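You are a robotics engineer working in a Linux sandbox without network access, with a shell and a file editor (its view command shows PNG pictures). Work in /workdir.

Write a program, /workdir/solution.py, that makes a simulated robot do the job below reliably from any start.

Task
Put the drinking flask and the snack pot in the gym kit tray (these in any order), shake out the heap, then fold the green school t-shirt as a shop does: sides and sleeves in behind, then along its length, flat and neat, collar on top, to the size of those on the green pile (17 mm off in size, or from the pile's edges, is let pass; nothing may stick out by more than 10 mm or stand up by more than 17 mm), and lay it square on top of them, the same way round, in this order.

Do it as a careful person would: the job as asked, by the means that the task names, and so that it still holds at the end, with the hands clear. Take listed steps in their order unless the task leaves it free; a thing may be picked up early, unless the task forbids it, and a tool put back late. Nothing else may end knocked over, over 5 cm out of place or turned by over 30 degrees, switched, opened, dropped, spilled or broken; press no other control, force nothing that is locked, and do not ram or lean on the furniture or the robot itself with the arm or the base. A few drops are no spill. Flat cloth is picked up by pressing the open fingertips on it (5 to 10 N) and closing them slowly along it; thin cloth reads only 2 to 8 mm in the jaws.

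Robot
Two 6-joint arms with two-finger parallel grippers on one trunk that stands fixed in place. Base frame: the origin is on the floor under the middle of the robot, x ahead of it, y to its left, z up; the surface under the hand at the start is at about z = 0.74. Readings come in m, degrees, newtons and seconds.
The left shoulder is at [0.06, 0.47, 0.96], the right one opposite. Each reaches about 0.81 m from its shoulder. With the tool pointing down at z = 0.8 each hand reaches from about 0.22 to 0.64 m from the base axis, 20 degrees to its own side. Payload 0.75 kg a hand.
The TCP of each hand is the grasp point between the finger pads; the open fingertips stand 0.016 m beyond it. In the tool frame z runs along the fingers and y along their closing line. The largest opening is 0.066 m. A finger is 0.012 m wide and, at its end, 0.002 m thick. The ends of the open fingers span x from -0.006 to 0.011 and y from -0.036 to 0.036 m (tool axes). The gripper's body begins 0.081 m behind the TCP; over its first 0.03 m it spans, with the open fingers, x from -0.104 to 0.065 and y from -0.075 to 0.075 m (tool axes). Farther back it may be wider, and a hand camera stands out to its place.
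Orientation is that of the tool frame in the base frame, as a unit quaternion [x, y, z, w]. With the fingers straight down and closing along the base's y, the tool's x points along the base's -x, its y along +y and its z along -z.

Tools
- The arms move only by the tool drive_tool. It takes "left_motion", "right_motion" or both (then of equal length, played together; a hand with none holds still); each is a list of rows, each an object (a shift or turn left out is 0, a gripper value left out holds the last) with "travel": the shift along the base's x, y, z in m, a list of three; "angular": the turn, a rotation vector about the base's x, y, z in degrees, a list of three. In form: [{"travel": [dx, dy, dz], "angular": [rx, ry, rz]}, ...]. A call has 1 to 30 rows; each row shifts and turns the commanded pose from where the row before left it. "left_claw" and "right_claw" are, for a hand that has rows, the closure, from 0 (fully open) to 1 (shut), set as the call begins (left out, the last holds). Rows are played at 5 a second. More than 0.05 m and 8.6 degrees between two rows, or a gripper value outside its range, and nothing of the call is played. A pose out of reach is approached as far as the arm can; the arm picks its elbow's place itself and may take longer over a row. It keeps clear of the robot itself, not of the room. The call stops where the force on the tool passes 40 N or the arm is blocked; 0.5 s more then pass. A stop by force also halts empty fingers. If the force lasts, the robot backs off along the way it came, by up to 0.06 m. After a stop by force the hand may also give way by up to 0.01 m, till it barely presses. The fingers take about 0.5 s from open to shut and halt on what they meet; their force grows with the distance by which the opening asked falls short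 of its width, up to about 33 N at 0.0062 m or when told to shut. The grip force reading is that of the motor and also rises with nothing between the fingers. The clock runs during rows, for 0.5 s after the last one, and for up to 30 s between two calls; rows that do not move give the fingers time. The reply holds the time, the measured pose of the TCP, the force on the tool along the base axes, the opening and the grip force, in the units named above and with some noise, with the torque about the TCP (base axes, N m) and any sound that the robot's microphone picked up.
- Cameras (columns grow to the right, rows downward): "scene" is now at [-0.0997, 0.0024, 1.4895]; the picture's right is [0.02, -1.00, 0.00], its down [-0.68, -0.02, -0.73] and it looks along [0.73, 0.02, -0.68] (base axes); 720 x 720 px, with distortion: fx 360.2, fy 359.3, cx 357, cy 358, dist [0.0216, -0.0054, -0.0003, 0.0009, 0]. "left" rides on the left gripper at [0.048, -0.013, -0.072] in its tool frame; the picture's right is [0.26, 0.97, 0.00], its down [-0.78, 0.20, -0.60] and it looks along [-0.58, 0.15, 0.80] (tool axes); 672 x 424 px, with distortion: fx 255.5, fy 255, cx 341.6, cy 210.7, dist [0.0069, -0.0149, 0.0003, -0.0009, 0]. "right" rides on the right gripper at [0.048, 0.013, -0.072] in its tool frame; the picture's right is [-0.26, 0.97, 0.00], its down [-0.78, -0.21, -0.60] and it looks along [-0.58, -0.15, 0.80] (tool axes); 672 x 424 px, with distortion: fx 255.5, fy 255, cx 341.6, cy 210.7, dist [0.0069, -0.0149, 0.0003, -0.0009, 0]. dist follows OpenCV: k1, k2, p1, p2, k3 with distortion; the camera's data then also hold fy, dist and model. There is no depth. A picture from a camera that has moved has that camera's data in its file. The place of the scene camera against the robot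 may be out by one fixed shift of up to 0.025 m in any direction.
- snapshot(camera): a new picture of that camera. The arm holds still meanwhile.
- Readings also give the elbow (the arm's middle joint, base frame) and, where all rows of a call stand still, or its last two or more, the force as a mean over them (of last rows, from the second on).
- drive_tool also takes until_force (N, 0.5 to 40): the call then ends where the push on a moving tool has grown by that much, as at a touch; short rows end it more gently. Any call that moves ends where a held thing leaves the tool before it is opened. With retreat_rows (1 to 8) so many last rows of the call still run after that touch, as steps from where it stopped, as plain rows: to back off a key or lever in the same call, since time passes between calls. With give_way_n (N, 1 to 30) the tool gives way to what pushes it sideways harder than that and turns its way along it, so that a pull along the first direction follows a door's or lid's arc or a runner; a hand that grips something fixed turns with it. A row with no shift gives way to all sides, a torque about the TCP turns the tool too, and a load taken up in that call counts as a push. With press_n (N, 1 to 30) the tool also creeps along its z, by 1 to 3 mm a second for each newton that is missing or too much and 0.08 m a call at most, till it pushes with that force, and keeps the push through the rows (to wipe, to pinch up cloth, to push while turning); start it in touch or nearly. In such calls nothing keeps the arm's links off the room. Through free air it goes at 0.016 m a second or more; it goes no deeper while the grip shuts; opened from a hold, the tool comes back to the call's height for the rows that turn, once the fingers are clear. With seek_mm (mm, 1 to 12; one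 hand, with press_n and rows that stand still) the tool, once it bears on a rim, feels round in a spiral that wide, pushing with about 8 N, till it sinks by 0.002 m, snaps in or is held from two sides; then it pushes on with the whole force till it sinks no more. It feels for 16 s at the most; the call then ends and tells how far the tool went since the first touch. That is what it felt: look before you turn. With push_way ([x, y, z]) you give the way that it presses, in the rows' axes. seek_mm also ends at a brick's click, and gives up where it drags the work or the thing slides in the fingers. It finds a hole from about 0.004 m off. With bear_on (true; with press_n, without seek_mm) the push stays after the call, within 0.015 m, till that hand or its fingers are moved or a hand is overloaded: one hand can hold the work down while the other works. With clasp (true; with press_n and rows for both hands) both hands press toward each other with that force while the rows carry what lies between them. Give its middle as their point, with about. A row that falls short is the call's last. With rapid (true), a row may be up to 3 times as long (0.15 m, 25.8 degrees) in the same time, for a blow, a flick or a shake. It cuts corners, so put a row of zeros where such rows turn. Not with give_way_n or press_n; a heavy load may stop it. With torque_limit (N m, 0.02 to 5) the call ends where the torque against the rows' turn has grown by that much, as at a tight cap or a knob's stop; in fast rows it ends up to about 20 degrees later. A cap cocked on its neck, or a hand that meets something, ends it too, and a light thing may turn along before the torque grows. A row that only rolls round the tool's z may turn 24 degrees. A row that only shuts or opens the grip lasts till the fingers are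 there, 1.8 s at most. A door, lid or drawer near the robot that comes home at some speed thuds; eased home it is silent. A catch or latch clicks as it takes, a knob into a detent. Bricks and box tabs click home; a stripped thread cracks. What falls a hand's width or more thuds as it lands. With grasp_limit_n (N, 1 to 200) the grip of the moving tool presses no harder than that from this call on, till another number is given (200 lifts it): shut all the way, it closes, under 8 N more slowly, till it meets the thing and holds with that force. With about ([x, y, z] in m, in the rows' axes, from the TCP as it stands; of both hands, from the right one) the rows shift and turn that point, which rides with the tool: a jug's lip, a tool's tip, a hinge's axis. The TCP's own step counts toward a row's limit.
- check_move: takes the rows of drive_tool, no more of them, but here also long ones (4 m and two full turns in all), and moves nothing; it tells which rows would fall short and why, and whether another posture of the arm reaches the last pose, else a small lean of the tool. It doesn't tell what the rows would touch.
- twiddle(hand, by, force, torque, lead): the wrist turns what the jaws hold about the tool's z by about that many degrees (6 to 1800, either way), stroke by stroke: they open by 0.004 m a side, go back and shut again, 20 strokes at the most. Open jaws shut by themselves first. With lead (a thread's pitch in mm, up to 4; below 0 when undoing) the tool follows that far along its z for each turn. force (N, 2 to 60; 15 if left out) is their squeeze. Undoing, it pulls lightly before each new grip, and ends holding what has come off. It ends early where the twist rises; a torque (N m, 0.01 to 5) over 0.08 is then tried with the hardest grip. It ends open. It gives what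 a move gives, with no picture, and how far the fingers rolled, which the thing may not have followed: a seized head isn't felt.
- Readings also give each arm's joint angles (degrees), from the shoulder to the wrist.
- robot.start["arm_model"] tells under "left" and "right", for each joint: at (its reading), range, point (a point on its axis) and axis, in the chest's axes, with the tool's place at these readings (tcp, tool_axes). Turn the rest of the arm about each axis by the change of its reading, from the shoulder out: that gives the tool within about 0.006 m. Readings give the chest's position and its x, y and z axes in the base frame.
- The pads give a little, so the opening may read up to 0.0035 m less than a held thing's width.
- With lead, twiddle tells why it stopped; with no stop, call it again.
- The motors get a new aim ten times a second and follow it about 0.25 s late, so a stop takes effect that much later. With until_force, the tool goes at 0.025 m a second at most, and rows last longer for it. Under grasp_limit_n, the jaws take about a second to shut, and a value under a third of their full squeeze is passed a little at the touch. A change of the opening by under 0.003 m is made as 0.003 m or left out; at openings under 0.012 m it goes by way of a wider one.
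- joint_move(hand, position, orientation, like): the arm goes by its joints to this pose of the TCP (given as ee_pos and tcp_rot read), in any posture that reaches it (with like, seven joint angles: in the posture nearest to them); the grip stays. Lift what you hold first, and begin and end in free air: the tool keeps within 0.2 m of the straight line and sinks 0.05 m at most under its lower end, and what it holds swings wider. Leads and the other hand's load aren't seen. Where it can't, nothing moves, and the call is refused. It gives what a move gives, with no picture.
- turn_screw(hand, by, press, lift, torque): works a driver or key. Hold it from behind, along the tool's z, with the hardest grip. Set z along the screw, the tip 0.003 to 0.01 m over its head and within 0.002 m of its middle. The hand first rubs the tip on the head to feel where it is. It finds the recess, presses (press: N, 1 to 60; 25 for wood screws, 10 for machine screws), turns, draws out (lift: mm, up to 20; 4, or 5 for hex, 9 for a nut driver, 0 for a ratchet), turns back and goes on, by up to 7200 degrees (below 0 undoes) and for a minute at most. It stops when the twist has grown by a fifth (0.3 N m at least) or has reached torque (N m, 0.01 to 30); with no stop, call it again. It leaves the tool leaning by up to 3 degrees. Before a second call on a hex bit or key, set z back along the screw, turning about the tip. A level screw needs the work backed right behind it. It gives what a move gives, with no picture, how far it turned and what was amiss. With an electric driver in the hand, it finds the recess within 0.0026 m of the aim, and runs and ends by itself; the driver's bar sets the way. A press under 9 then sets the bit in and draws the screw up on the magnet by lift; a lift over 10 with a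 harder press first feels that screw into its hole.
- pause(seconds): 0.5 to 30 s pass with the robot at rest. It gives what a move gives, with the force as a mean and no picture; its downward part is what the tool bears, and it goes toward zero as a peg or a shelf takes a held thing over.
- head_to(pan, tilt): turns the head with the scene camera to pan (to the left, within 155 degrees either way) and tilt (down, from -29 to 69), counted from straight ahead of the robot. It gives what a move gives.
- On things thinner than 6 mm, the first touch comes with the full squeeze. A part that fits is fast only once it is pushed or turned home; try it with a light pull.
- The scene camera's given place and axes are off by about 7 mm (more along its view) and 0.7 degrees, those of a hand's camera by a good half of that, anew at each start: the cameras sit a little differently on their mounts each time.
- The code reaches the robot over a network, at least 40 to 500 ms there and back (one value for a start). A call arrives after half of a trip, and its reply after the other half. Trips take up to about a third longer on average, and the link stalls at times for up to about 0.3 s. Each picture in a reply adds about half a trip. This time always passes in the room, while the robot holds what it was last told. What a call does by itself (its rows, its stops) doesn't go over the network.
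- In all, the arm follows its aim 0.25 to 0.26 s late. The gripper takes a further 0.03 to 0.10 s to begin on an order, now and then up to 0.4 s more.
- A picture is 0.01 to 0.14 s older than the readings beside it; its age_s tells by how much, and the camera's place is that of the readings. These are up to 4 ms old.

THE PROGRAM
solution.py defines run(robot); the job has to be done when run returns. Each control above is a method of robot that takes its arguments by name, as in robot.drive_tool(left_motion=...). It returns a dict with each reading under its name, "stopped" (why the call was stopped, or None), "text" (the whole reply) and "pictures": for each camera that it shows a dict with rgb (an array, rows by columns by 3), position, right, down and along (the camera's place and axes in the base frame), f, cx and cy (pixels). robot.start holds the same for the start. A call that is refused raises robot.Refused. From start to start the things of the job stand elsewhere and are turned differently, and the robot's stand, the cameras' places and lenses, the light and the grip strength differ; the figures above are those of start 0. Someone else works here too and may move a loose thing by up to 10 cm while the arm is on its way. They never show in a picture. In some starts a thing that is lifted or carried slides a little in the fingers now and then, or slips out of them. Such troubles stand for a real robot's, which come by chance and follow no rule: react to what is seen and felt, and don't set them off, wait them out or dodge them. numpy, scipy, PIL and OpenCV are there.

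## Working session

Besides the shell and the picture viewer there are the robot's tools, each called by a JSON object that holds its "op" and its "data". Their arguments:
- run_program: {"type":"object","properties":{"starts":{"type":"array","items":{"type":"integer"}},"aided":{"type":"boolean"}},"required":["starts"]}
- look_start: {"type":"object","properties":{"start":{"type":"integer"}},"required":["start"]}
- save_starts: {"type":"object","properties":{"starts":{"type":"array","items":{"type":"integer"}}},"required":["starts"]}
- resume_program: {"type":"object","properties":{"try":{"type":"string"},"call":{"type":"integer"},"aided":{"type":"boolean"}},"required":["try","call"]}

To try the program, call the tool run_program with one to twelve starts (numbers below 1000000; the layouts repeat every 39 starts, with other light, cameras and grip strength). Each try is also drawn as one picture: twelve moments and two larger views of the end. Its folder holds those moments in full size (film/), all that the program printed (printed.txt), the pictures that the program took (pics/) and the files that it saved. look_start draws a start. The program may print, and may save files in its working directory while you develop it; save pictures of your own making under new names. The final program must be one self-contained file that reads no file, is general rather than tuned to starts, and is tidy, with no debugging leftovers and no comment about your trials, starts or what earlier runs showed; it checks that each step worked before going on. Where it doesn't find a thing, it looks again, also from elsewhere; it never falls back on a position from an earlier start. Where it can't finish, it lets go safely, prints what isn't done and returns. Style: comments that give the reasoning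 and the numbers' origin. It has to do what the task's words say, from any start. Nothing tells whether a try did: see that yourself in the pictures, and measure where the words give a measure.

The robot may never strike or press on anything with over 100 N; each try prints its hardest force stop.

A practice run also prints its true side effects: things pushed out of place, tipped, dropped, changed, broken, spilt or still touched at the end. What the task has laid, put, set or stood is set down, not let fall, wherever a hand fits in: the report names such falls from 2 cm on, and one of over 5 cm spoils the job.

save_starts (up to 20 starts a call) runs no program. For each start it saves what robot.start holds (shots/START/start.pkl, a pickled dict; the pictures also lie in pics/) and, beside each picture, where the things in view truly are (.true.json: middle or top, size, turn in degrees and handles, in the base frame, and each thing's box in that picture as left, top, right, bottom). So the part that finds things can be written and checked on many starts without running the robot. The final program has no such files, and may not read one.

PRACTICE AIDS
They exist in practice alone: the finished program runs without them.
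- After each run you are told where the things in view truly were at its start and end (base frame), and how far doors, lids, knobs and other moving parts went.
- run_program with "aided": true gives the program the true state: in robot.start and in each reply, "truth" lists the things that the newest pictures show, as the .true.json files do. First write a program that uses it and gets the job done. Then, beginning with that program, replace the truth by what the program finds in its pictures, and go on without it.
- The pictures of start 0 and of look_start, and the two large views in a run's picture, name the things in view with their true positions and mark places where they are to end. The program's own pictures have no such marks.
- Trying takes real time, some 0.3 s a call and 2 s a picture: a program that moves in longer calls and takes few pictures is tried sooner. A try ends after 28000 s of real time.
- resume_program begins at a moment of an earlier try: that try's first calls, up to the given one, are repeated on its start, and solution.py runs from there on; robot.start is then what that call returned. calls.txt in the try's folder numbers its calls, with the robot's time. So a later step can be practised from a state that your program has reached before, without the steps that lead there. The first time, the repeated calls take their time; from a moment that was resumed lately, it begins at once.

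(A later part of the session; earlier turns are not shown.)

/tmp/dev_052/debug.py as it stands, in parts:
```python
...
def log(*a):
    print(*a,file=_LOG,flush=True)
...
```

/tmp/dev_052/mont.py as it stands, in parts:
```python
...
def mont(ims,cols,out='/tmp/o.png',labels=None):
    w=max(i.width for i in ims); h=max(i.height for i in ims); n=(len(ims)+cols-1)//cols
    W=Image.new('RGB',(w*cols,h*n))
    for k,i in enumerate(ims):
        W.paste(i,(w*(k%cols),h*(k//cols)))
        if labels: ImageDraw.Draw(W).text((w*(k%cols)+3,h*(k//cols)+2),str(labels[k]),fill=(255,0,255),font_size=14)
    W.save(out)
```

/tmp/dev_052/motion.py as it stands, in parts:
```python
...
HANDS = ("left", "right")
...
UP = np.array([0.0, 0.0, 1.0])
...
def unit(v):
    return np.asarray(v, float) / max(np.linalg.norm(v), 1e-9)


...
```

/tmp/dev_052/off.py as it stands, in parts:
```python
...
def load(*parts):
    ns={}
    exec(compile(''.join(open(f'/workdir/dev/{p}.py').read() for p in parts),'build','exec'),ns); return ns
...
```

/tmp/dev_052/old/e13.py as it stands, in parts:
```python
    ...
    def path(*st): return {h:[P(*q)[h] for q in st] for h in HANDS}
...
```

View /tmp/p.png

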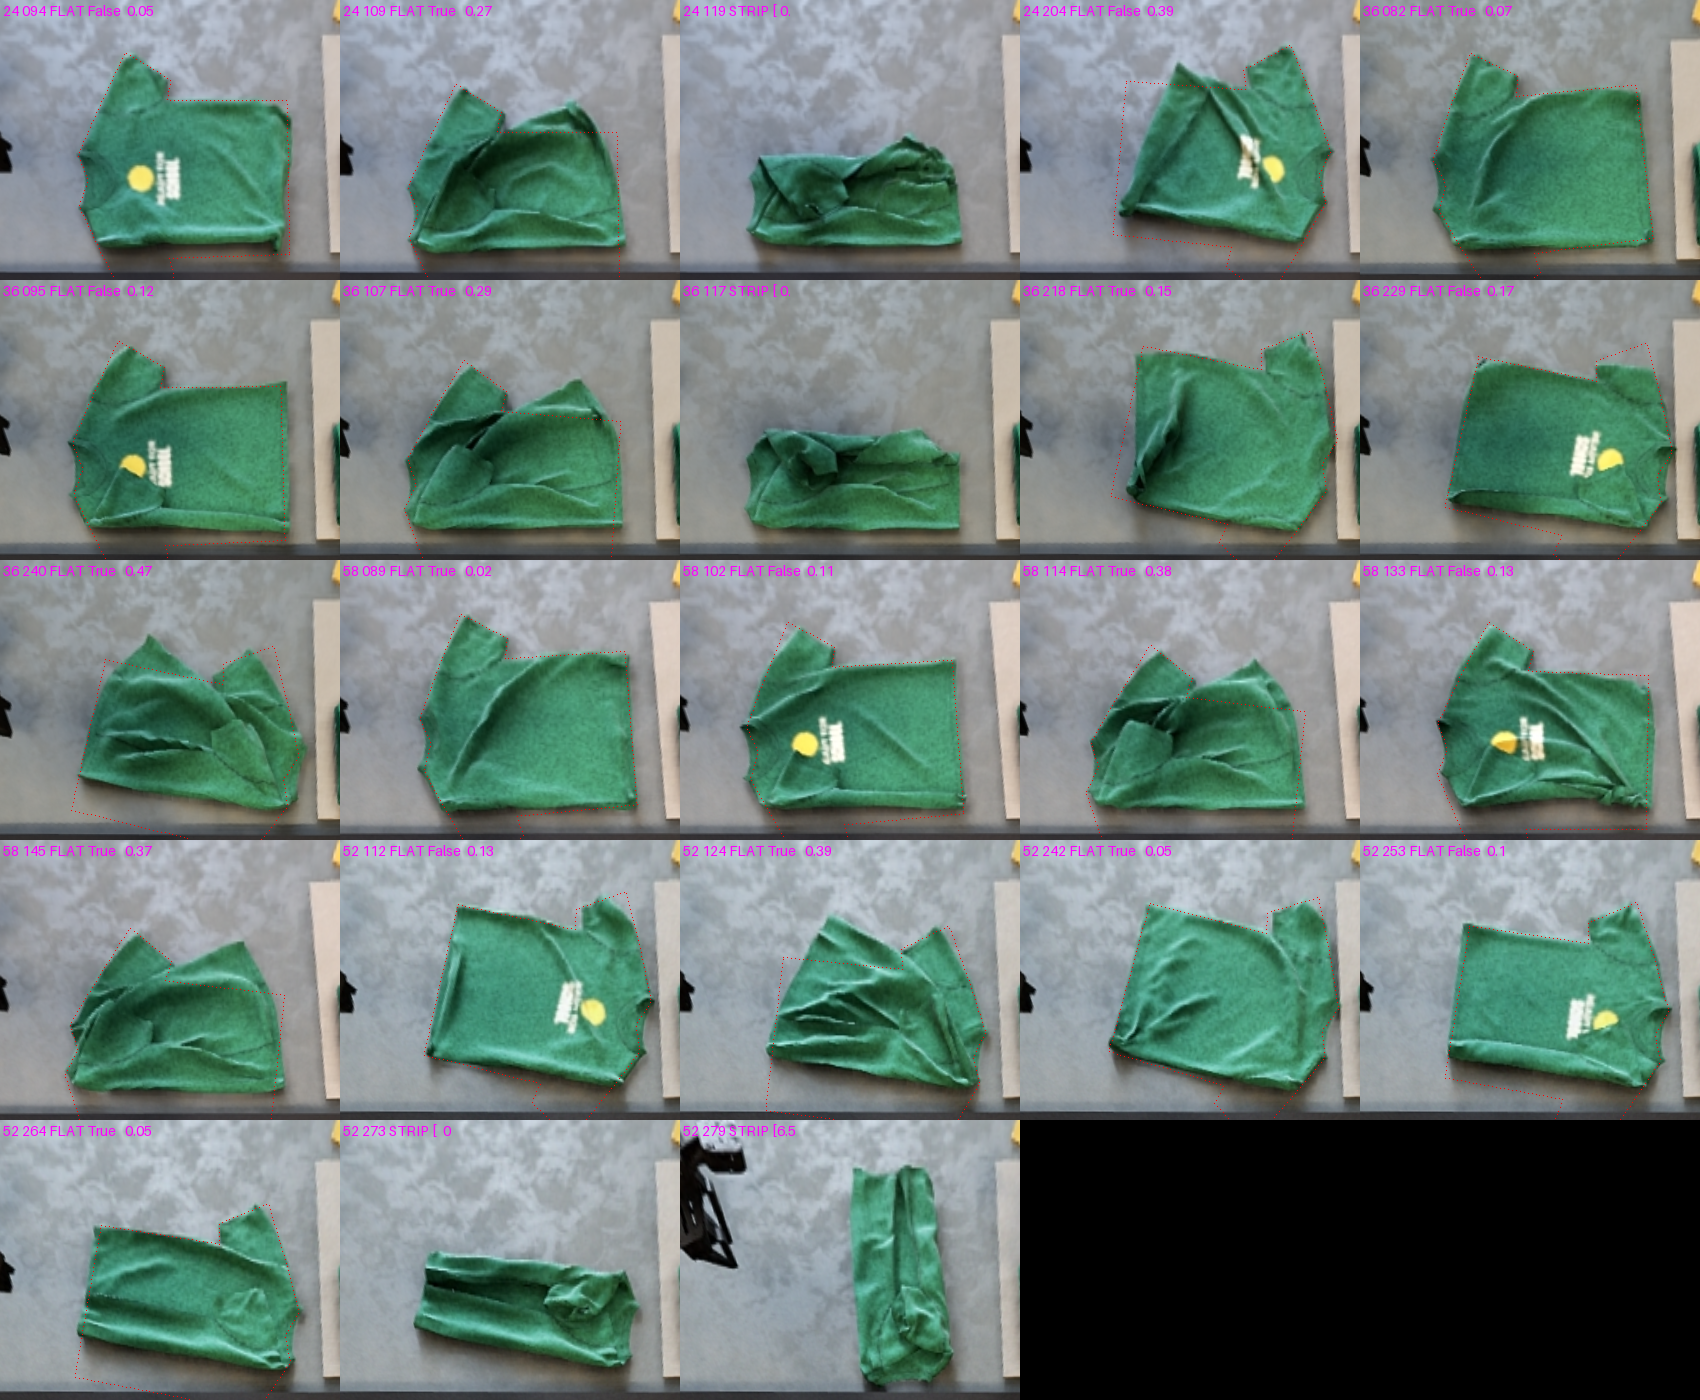

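```bash
cd /tmp/t; cat > fl2.py <<'E'
import numpy; numpy.set_printoptions(suppress=True,linewidth=220)
import sys,re,glob,os; sys.path.insert(0,'/workdir/dev')
from off import *
ns=load('motion','camera','things','bench','stow','cloth'); ns['log']=lambda *a:0
globals().update({k:ns[k] for k in ns if not k.startswith('__')})
rows=[]
for d in sorted(sum((glob.glob('/workdir/runs/'+r+'_*') for r in sys.argv[1].split(',')),[])):
    L=open(d+'/log.txt').read().split('\n'); P={p['file']:p for p in pickle.load(open(d+'/pics.pkl','rb'))}
    idx=[i for i,l in enumerate(L) if l.startswith('FLAT')]
    for a,b in zip(idx,idx[1:]):
        if not(L[a].startswith('FLAT False') and L[b].startswith('FLAT True')) or any(l.startswith('TROUBLE') for l in L[a:b]): continue
        seg=L[a:b+1]; pics=[re.match(r'  pic (\S+)',l).group(1) for l in seg if l.startswith('  pic')]
        hang=pics[-2]; r=P[hang]['reply']; pa=eval(re.search(r'\[[^\]]*\]',L[a]).group(0)); 
        sag=[l for l in seg if l.startswith('SAG')]; edges=[float(l.split()[1]) for l in seg if l.startswith('  edge')]
        hem,col=('right','left') if pa[2]>0 else ('left','right')
        tips={h:np.array(r[h+'_ee_pos'])+Rotation.from_quat(r[h+'_tcp_rot']).apply(UP)*0.016 for h in HANDS}
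        t=[t for t in P[hang]['truth'] if t['name']=='green school t-shirt'][0]; oc=np.array(t['own_corners'])
        u=unit(tips[col]-tips[hem]); lowh=oc[np.argmin(oc[:2,2])]; lows=oc[2+np.argmin(oc[2:,2])]
        t2=[t for t in P[pics[-1]]['truth'] if t['name']=='green school t-shirt'][0]; o2=np.array(t2['own_corners']); h2=o2[np.argmax(o2[:2,0])]; s2=o2[2+np.argmax(o2[2:,0])]
        ast=float(L[b].split('astray')[1].split()[0]); prev=float(L[a].split('astray')[1].split()[0])
        print(d[-11:].ljust(12),col[0],'astray %.2f prev %.2f'%(ast,prev),'w hem %.1f col %.1f'%(r[hem+'_width']*1000,r[col+'_width']*1000),'span %.3f'%np.linalg.norm(tips[col]-tips[hem]),'nsag',len(sag),'edges',edges,
          'hang hem %.3f slv %.3f dist %.3f dx %.3f %.3f'%((lowh-tips[hem])@u,(lows-tips[hem])@u,np.linalg.norm(lowh-lows),lowh[0]-tips[hem][0],lows[0]-tips[hem][0]),'laid dist %.3f'%np.linalg.norm(h2-s2),'MISS' if any('MISSED' in l for l in seg) else '',hang[:3])
        rows.append((ast,d,hang))
rows.sort(); ims=[];Ls=[]
for ast,d,f in rows[:8]+rows[-12:]:
    ims.append(Image.open(d+'/pics/'+f).convert('RGB').crop((90,130,510,560))); Ls.append(d[-11:]+' %.2f'%ast)
mont(ims,5,'/tmp/p.png',Ls)
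E
python3 fl2.py 051,052,056 | sort -k4,4n
```

```text
/051_start7  r astray 0.00 prev 0.20 w hem 3.3 col 3.6 span 0.368 nsag 2 edges [0.003, -0.006] hang hem -0.021 slv 0.299 dist 0.339 dx -0.029 0.006 laid dist 0.351  126
056_start34  l astray 0.01 prev 0.22 w hem 3.5 col 4.1 span 0.388 nsag 1 edges [-0.006, -0.01] hang hem -0.021 slv 0.303 dist 0.342 dx 0.009 -0.031 laid dist 0.344  125
/051_start7  r astray 0.02 prev 0.03 w hem 3.6 col 3.6 span 0.374 nsag 2 edges [0.002, -0.007] hang hem -0.012 slv 0.299 dist 0.334 dx -0.022 -0.013 laid dist 0.342  238
051_start23  l astray 0.02 prev 0.02 w hem 4.2 col 3.6 span 0.384 nsag 1 edges [-0.003, -0.01] hang hem -0.029 slv 0.289 dist 0.335 dx -0.010 -0.003 laid dist 0.339  108
052_start47  r astray 0.03 prev 0.05 w hem 3.8 col 3.5 span 0.381 nsag 1 edges [-0.005, -0.01] hang hem -0.010 slv 0.300 dist 0.330 dx -0.014 -0.021 laid dist 0.340  136
052_start48  r astray 0.04 prev 0.05 w hem 3.6 col 4.3 span 0.379 nsag 2 edges [-0.002, -0.008] hang hem -0.007 slv 0.306 dist 0.329 dx -0.017 -0.009 laid dist 0.338  113
056_start30  l astray 0.04 prev 0.04 w hem 3.5 col 3.5 span 0.401 nsag 3 edges [-0.005, -0.009] hang hem 0.001 slv 0.314 dist 0.326 dx -0.010 -0.007 laid dist 0.336  112
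056_start52  r astray 0.05 prev 0.10 w hem 3.6 col 3.6 span 0.385 nsag 1 edges [-0.012, -0.008] hang hem -0.011 slv 0.311 dist 0.335 dx -0.014 -0.039 laid dist 0.347  260
056_start64  l astray 0.05 prev 0.24 w hem 4.2 col 3.4 span 0.390 nsag 1 edges [-0.015, -0.008] hang hem -0.020 slv 0.308 dist 0.343 dx 0.004 -0.036 laid dist 0.348  117
051_start16  l astray 0.06 prev 0.05 w hem 3.6 col 4.1 span 0.379 nsag 1 edges [-0.006, -0.008] hang hem -0.019 slv 0.303 dist 0.338 dx 0.014 -0.032 laid dist 0.346  106
052_start41  l astray 0.06 prev 0.19 w hem 3.8 col 3.8 span 0.361 nsag 1 edges [0.002, -0.007] hang hem -0.019 slv 0.310 dist 0.339 dx 0.001 -0.014 laid dist 0.350  117
052_start31  l astray 0.07 prev 0.19 w hem 4.1 col 3.0 span 0.387 nsag 1 edges [-0.013, -0.01] hang hem -0.026 slv 0.306 dist 0.345 dx -0.002 0.004 laid dist 0.348  091
056_start50  r astray 0.07 prev 0.26 w hem 3.4 col 3.6 span 0.379 nsag 1 edges [-0.002, -0.014] hang hem -0.021 slv 0.299 dist 0.340 dx -0.008 -0.037 laid dist 0.338  175
052_start64  l astray 0.10 prev 0.18 w hem 3.4 col 3.6 span 0.391 nsag 1 edges [-0.016, -0.008] hang hem -0.014 slv 0.308 dist 0.339 dx 0.006 -0.034 laid dist 0.345  123
051_start24  l astray 0.11 prev 0.08 w hem 4.4 col 3.6 span 0.390 nsag 1 edges [-0.01, -0.009] hang hem -0.005 slv 0.321 dist 0.338 dx -0.021 0.006 laid dist 0.348  106
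051_start26  l astray 0.11 prev 0.14 w hem 3.3 col 3.5 span 0.390 nsag 3 edges [-0.002, -0.005] hang hem 0.003 slv 0.335 dist 0.340 dx -0.015 -0.001 laid dist 0.351  113
056_start47  r astray 0.11 prev 0.22 w hem 3.8 col 3.4 span 0.385 nsag 1 edges [-0.013, -0.006] hang hem -0.020 slv 0.302 dist 0.343 dx -0.009 -0.043 laid dist 0.349  130
056_start49  l astray 0.12 prev 0.05 w hem 3.4 col 3.6 span 0.385 nsag 2 edges [0.0, -0.011] hang hem -0.018 slv 0.300 dist 0.339 dx -0.030 0.029 laid dist 0.344  092
052_start36  l astray 0.13 prev 0.10 w hem 3.0 col 3.2 span 0.383 nsag 2 edges [0.006, -0.009] hang hem 0.007 slv 0.286 dist 0.300 dx 0.002 -0.010 laid dist 0.301  139
051_start27  l astray 0.14 prev 0.00 w hem 3.7 col 3.7 span 0.380 nsag 1 edges [-0.006, -0.011] hang hem -0.022 slv 0.311 dist 0.344 dx 0.009 0.016 laid dist 0.350  090
051_start29  l astray 0.14 prev 0.00 w hem 3.7 col 3.5 span 0.379 nsag 1 edges [-0.01, -0.009] hang hem -0.013 slv 0.317 dist 0.339 dx -0.008 -0.000 laid dist 0.343  093
052_start45  l astray 0.14 prev 0.25 w hem 3.4 col 4.0 span 0.390 nsag 1 edges [-0.011, -0.01] hang hem -0.022 slv 0.311 dist 0.347 dx -0.009 -0.011 laid dist 0.356  106
051_start28  l astray 0.15 prev 0.24 w hem 4.3 col 4.0 span 0.389 nsag 1 edges [-0.015, -0.008] hang hem -0.027 slv 0.299 dist 0.345 dx 0.002 -0.042 laid dist 0.347  106
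052_start58  l astray 0.15 prev 0.01 w hem 3.1 col 3.7 span 0.381 nsag 1 edges [-0.006, -0.01] hang hem -0.039 slv 0.278 dist 0.339 dx 0.010 -0.030 laid dist 0.338  131
/051_start9  r astray 0.16 prev 0.11 w hem 2.6 col 3.7 span 0.383 nsag 2 edges [0.0, -0.011] hang hem 0.024 slv 0.335 dist 0.327 dx -0.024 0.014 laid dist 0.346  115
051_start40  l astray 0.16 prev 0.13 w hem 4.2 col 3.8 span 0.380 nsag 1 edges [-0.01, -0.008] hang hem -0.022 slv 0.312 dist 0.345 dx -0.010 0.002 laid dist 0.351  103
052_start30  l astray 0.16 prev 0.29 w hem 2.9 col 3.2 span 0.410 nsag 4 edges [0.017, -0.014] hang hem 0.051 slv 0.339 dist 0.296 dx -0.039 -0.016 laid dist 0.294  120
056_start54  r astray 0.16 prev 0.01 w hem 2.6 col 3.8 span 0.381 nsag 2 edges [0.0, -0.003] hang hem -0.013 slv 0.318 dist 0.344 dx -0.001 -0.017 laid dist 0.350  104
052_start38  l astray 0.20 prev 0.13 w hem 2.8 col 2.8 span 0.386 nsag 1 edges [-0.011, -0.008] hang hem -0.027 slv 0.304 dist 0.346 dx -0.015 0.004 laid dist 0.351  090
056_start32  r astray 0.21 prev 0.05 w hem 3.2 col 3.2 span 0.384 nsag 2 edges [-0.003, -0.011] hang hem -0.007 slv 0.324 dist 0.342 dx -0.002 -0.004 laid dist 0.348  190
051_start26  r astray 0.22 prev 0.32 w hem 3.3 col 3.7 span 0.387 nsag 1 edges [-0.016, -0.006] hang hem -0.016 slv 0.308 dist 0.339 dx -0.015 -0.028 laid dist 0.345  218
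051_start25  l astray 0.24 prev 0.23 w hem 3.1 col 3.9 span 0.391 nsag 1 edges [-0.016, -0.01] hang hem -0.018 slv 0.301 dist 0.334 dx 0.004 -0.028 laid dist 0.335  109
056_start24  l astray 0.27 prev 0.05 w hem 2.9 col 3.1 span 0.387 nsag 2 edges [-0.005, -0.007] hang hem 0.045 slv 0.319 dist 0.299 dx 0.039 -0.038 laid dist 0.290  104
056_start36  l astray 0.29 prev 0.12 w hem 2.5 col 3.9 span 0.391 nsag 1 edges [-0.011, -0.011] hang hem 0.027 slv 0.301 dist 0.302 dx 0.040 -0.033 laid dist 0.304  103
052_start36  l astray 0.35 prev 0.22 w hem 2.1 col 2.3 span 0.386 nsag 1 edges [-0.013, -0.008] hang hem 0.026 slv 0.284 dist 0.288 dx 0.044 -0.036 laid dist 0.273  109
056_start58  l astray 0.37 prev 0.13 w hem 2.2 col 3.4 span 0.390 nsag 1 edges [-0.009, -0.009] hang hem 0.019 slv 0.280 dist 0.284 dx -0.008 -0.040 laid dist 0.284  141
056_start58  l astray 0.38 prev 0.11 w hem 2.5 col 3.4 span 0.389 nsag 1 edges [-0.002, -0.014] hang hem 0.016 slv 0.278 dist 0.288 dx 0.005 -0.045 laid dist 0.290  110
056_start52  r astray 0.39 prev 0.13 w hem 2.7 col 3.6 span 0.372 nsag 1 edges [0.0, -0.006] hang hem 0.052 slv 0.321 dist 0.287 dx 0.021 -0.020 laid dist 0.270  120
056_start36  r astray 0.47 prev 0.17 w hem 2.5 col 3.7 span 0.382 nsag 1 edges [-0.008, -0.01] hang hem 0.038 slv 0.310 dist 0.294 dx 0.044 -0.025 laid dist 0.277  236
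052_start32  r astray 0.49 prev 0.07 w hem 2.7 col 3.7 span 0.391 nsag 2 edges [-0.004, -0.009] hang hem 0.059 slv 0.321 dist 0.283 dx 0.035 -0.051 laid dist 0.264  112
```

View /tmp/p.png

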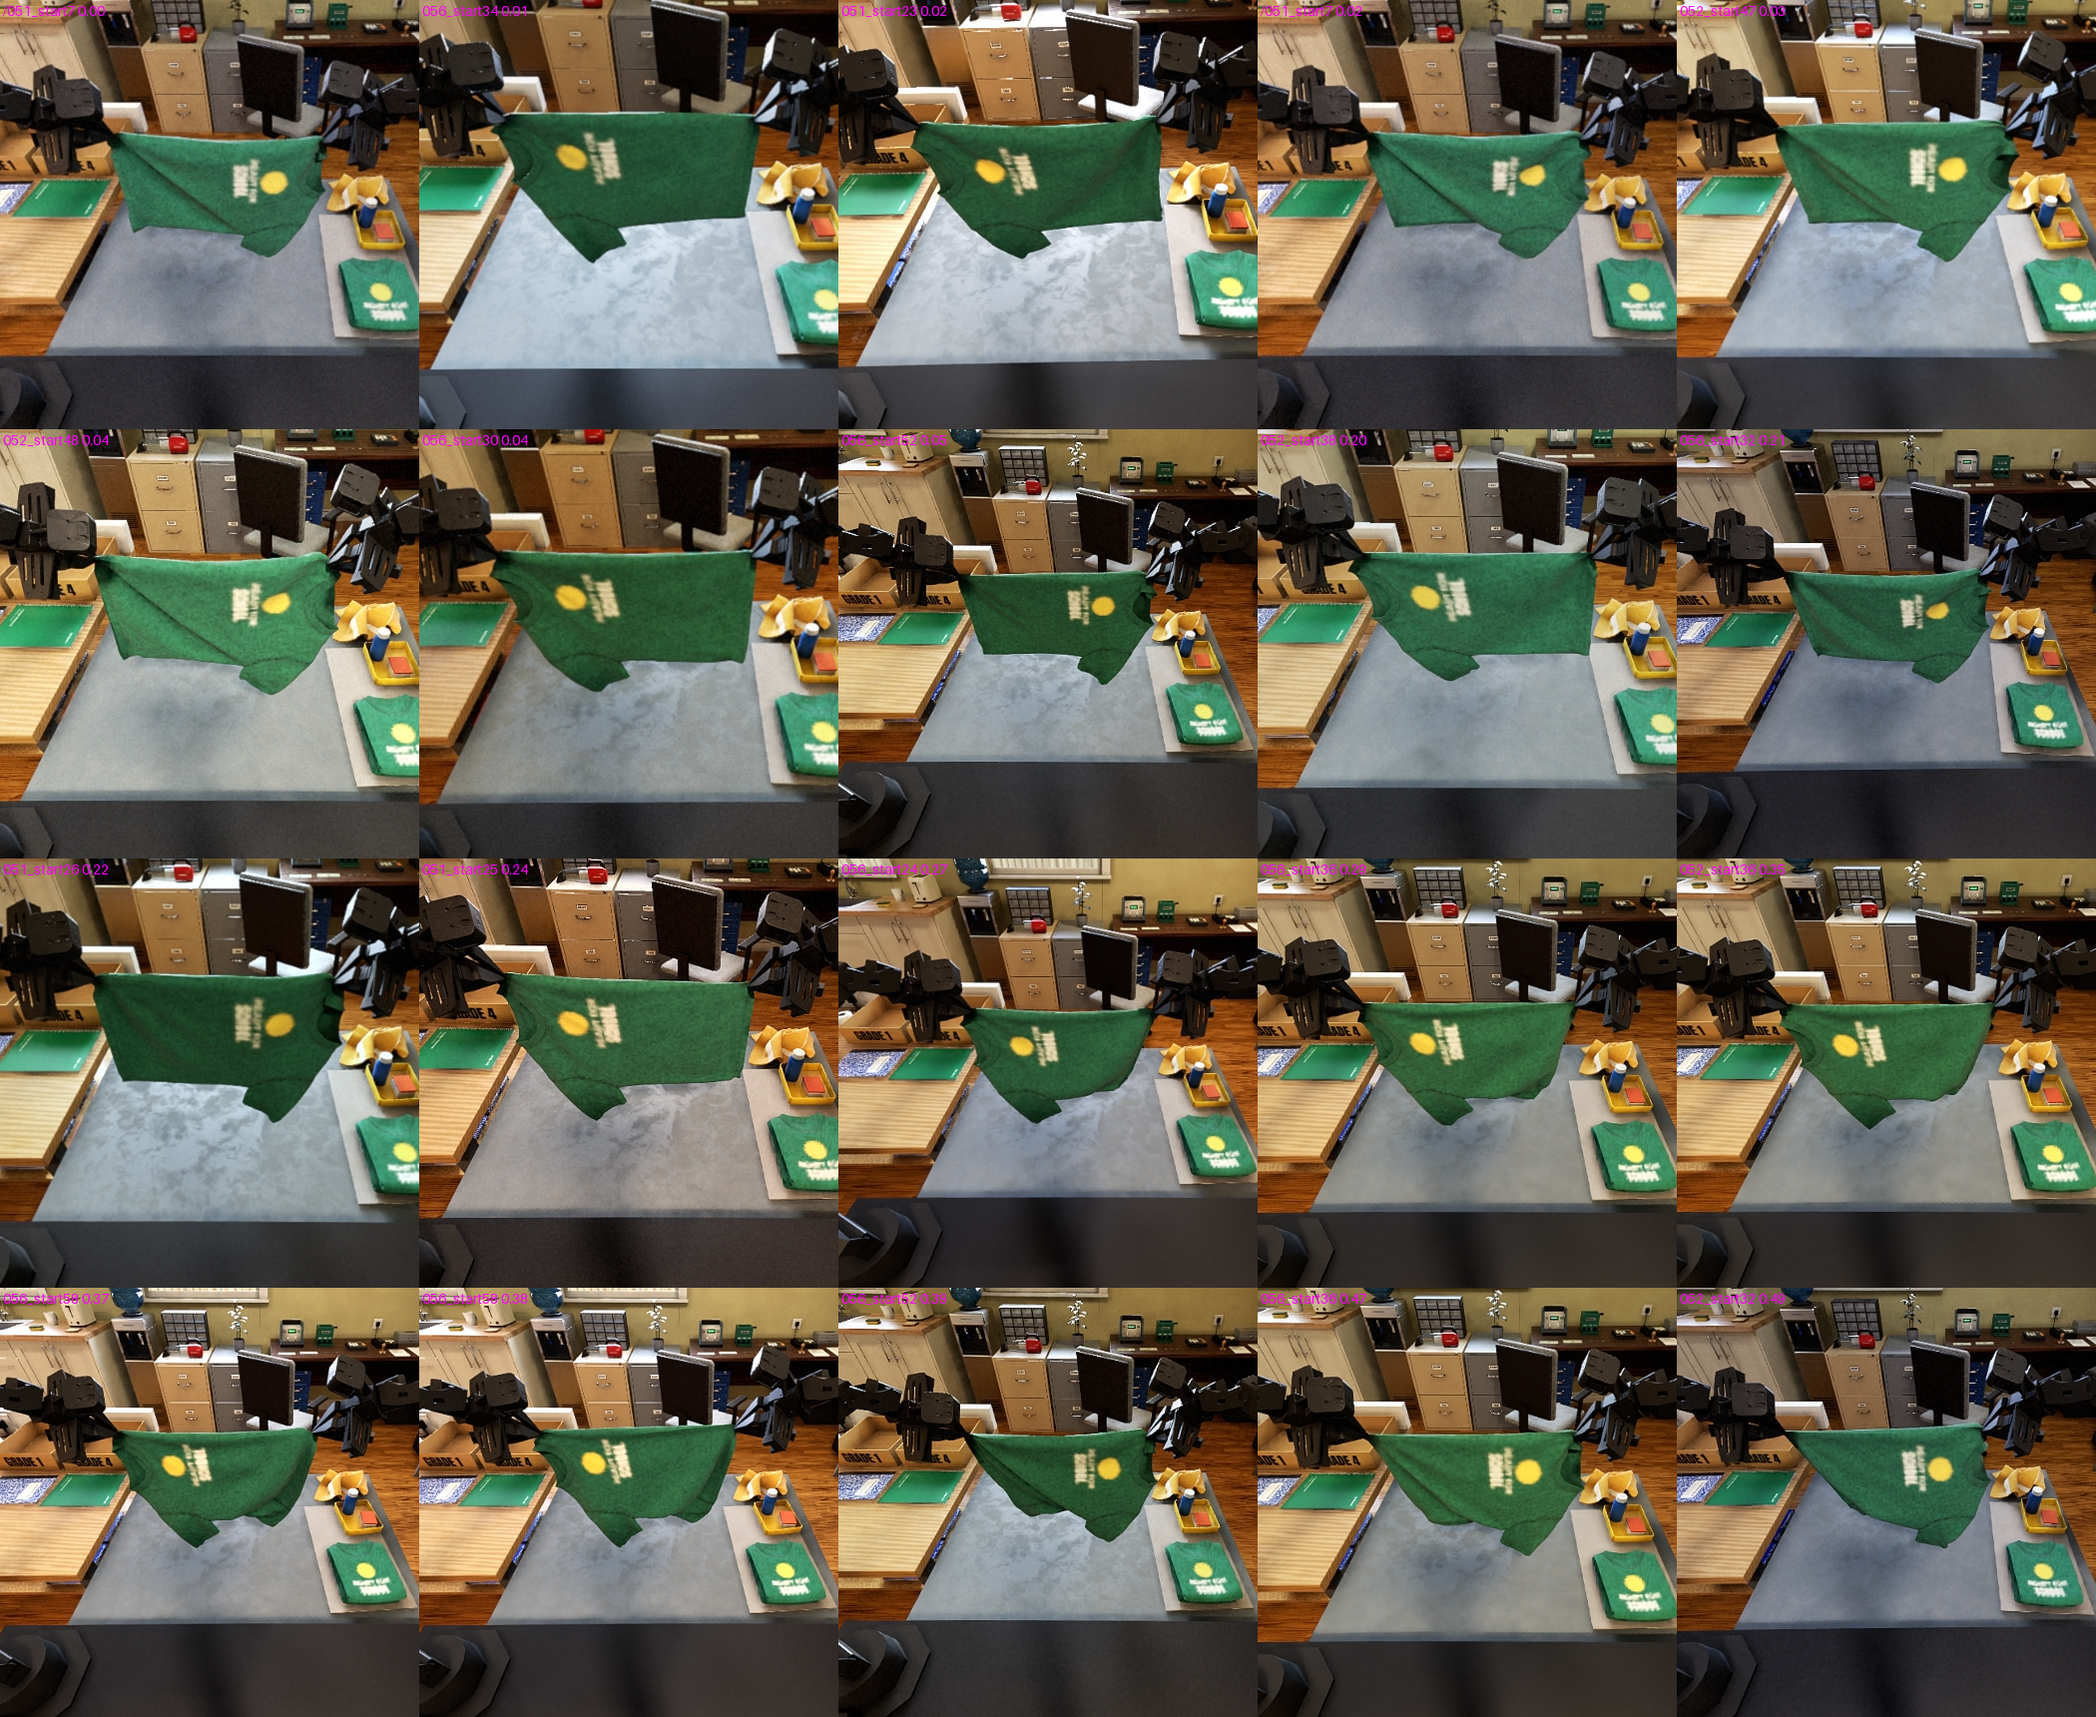

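```bash
cd /tmp/t; cat > fl3.py <<'E'
import re,glob,sys
for d in sorted(sum((glob.glob('/workdir/runs/'+r+'_*') for r in '051,052,056'.split(',')),[])):
    L=open(d+'/log.txt').read().split('\n')
    idx=[i for i,l in enumerate(L) if l.startswith('FLAT')]
    for a,b in zip(idx,idx[1:]):
        if not(L[a].startswith('FLAT False') and L[b].startswith('FLAT True')) or any(l.startswith('TROUBLE') for l in L[a:b]): continue
        pa=eval(re.search(r'\[[^\]]*\]',L[a]).group(0)); H='R' if pa[2]>0 else 'L'
        get=lambda l:re.search(r' %s \[([^\]]*)\] e=\[([^\]]*)\] l=(\d+) F=\[([^\]]*)\] w=([\d.-]+)'%H,l)
        seg=L[a:b]; pr=[get(l) for l in seg if '] press ' in l and get(l)][-1]; g=[get(l) for l in seg[:[i for i,l in enumerate(seg) if '] lift' in l][0]] if '] grip ' in l and get(l)][-1]; lf=[get(l) for l in seg if '] lift ' in l][0]
        print('%.1f'%float(g.group(5)),'lift',lf.group(5),d[-11:],H,'astray',L[b].split('astray')[1].split()[0],'press',pr.group(1),'l',pr.group(3),'F',pr.group(4),'w',pr.group(5),'| grip',g.group(1),'F',g.group(4))
E
python3 fl3.py | sort -n; python3 flats.py 056 58,52,36,24 found 6
```

```text
2.1 lift 2.1 052_start36 R astray 0.35 press  0.474 -0.097  0.742 l 2 F -10  -9  10 w 40.0 | grip  0.474 -0.097  0.741 F  2 -2  8
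2.5 lift 2.2 056_start58 R astray 0.37 press  0.452 -0.111  0.736 l 1 F -7 -7 10 w 40.0 | grip  0.453 -0.109  0.735 F -3 -4  7
2.5 lift 2.5 056_start36 L astray 0.47 press 0.529 0.229 0.743 l 2 F -10   6  10 w 39.3 | grip 0.53  0.229 0.743 F -7  4  8
2.5 lift 2.5 056_start36 R astray 0.29 press  0.47  -0.099  0.742 l 1 F -7 -7  9 w 39.3 | grip  0.472 -0.098  0.741 F -10  -9   9
2.5 lift 2.5 056_start58 R astray 0.38 press  0.481 -0.076  0.736 l 1 F -10 -10  10 w 40.3 | grip  0.483 -0.076  0.734 F 6 6 6
2.9 lift 2.6 /051_start9 L astray 0.16 press 0.557 0.228 0.743 l 2 F -12   4  10 w 39.7 | grip 0.56  0.228 0.742 F -1  2  9
2.9 lift 2.6 056_start54 L astray 0.16 press 0.553 0.218 0.743 l 2 F -8  4  8 w 39.6 | grip 0.555 0.218 0.742 F -10   6   7
2.9 lift 2.7 052_start32 L astray 0.49 press 0.563 0.217 0.743 l 1 F -3  2 11 w 39.6 | grip 0.564 0.217 0.743 F -7  3  9
2.9 lift 2.9 056_start24 R astray 0.27 press  0.482 -0.105  0.743 l 1 F -8 -7  9 w 39.5 | grip  0.483 -0.103  0.743 F -3 -3  7
3.1 lift 2.8 052_start38 R astray 0.2 press  0.495 -0.103  0.743 l 1 F -11  -8  10 w 39.8 | grip  0.496 -0.103  0.742 F -7 -5  9
3.2 lift 2.9 052_start30 R astray 0.16 press  0.442 -0.067  0.744 l 1 F -8 -8 10 w 40.3 | grip  0.444 -0.065  0.744 F -9 -9  8
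3.2 lift 3.1 051_start25 R astray 0.24 press  0.475 -0.092  0.742 l 1 F -11 -10  12 w 39.2 | grip  0.477 -0.092  0.741 F -1  0  9
3.2 lift 3.2 052_start36 R astray 0.13 press  0.462 -0.077  0.741 l 1 F -9 -8 11 w 39.8 | grip  0.464 -0.077  0.741 F -11 -10   8
3.3 lift 2.7 056_start52 L astray 0.39 press 0.55  0.226 0.743 l 2 F -12   6  10 w 39.9 | grip 0.552 0.225 0.742 F -7  4  8
3.4 lift 3.1 052_start58 R astray 0.15 press  0.476 -0.079  0.736 l 1 F -11 -11   9 w 40.0 | grip  0.478 -0.079  0.735 F -1 -1  7
3.4 lift 3.2 056_start32 L astray 0.21 press 0.552 0.225 0.744 l 2 F -8  5 11 w 39.4 | grip 0.553 0.225 0.743 F -6  2  8
3.4 lift 3.4 052_start45 R astray 0.14 press  0.497 -0.085  0.744 l 1 F -13 -12  10 w 40.2 | grip  0.499 -0.083  0.744 F -12 -11   8
3.4 lift 3.4 052_start64 R astray 0.1 press  0.481 -0.096  0.742 l 1 F -10  -9   9 w 39.9 | grip  0.484 -0.095  0.741 F 1 0 6
3.4 lift 3.4 056_start49 R astray 0.12 press  0.486 -0.092  0.742 l 1 F -10  -8  10 w 39.4 | grip  0.489 -0.092  0.742 F -10  -9   8
3.4 lift 3.4 056_start50 L astray 0.07 press 0.526 0.235 0.743 l 1 F -11   6  10 w 40.3 | grip 0.528 0.235 0.743 F -12   6   8
3.5 lift 3.3 051_start26 L astray 0.22 press 0.535 0.246 0.742 l 2 F -10   5  10 w 39.8 | grip 0.537 0.245 0.742 F -5  2 10
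3.5 lift 3.5 056_start34 R astray 0.01 press  0.506 -0.098  0.742 l 1 F -6 -6 11 w 40.2 | grip  0.507 -0.095  0.742 F -3 -2 10
3.7 lift 3.5 051_start26 R astray 0.11 press  0.51  -0.105  0.744 l 1 F -15 -11  11 w 40.0 | grip  0.511 -0.103  0.744 F -6 -4  9
3.7 lift 3.6 051_start16 R astray 0.06 press  0.475 -0.095  0.742 l 1 F -10  -9   9 w 39.8 | grip  0.478 -0.094  0.741 F 6 6 8
3.7 lift 3.7 051_start27 R astray 0.14 press  0.492 -0.09   0.743 l 1 F -1  0 11 w 40.0 | grip  0.493 -0.09   0.743 F -2 -2 10
3.7 lift 3.7 051_start29 R astray 0.14 press  0.491 -0.104  0.742 l 1 F -8 -6 11 w 40.3 | grip  0.494 -0.104  0.742 F  1 -1  9
3.7 lift 3.7 052_start48 L astray 0.04 press 0.557 0.228 0.743 l 2 F -10   4   9 w 40.0 | grip 0.56  0.226 0.743 F -1  2  8
3.8 lift 3.8 056_start30 R astray 0.04 press  0.49  -0.089  0.744 l 1 F -7 -7 10 w 40.0 | grip  0.492 -0.088  0.744 F -11  -9   9
3.8 lift 3.8 056_start47 L astray 0.11 press 0.519 0.24  0.742 l 2 F -8  4  9 w 39.7 | grip 0.521 0.239 0.742 F -4  2  8
3.9 lift 3.6 056_start52 L astray 0.05 press 0.511 0.25  0.743 l 2 F -10   6  12 w 39.9 | grip 0.513 0.249 0.742 F -6  5  9
4.0 lift 3.3 /051_start7 L astray 0.0 press 0.551 0.215 0.743 l 1 F -6  3 10 w 39.3 | grip 0.551 0.215 0.743 F -10   4  10
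4.0 lift 3.6 /051_start7 L astray 0.02 press 0.554 0.222 0.742 l 1 F -1  0 11 w 40.3 | grip 0.556 0.221 0.742 F -7  2 10
4.0 lift 3.8 052_start47 L astray 0.03 press 0.538 0.227 0.742 l 2 F -12   7  10 w 39.8 | grip 0.54  0.226 0.742 F -2  2  8
4.1 lift 4.1 052_start31 R astray 0.07 press  0.498 -0.091  0.743 l 1 F -12 -11   9 w 40.0 | grip  0.5   -0.091  0.743 F -13 -12   8
4.2 lift 4.2 051_start40 R astray 0.16 press  0.505 -0.091  0.743 l 0 F -12 -10  11 w 39.5 | grip  0.508 -0.089  0.743 F -6 -5 10
4.3 lift 4.2 056_start64 R astray 0.05 press  0.478 -0.088  0.742 l 1 F -3 -3 10 w 39.8 | grip  0.48  -0.087  0.741 F  0 -2  9
4.3 lift 4.3 051_start28 R astray 0.15 press  0.474 -0.091  0.741 l 1 F -10  -8   9 w 40.0 | grip  0.476 -0.09   0.741 F -4 -4  8
4.4 lift 3.8 052_start41 R astray 0.06 press  0.495 -0.101  0.743 l 1 F -4 -2 10 w 39.9 | grip  0.498 -0.1    0.742 F  4  5 11
4.6 lift 4.2 051_start23 R astray 0.02 press  0.493 -0.075  0.743 l 1 F -15 -14  10 w 40.1 | grip  0.494 -0.074  0.743 F 2 2 8
4.7 lift 4.4 051_start24 R astray 0.11 press  0.488 -0.095  0.744 l 1 F -9 -8 10 w 39.5 | grip  0.489 -0.093  0.744 F -12  -9   8
```

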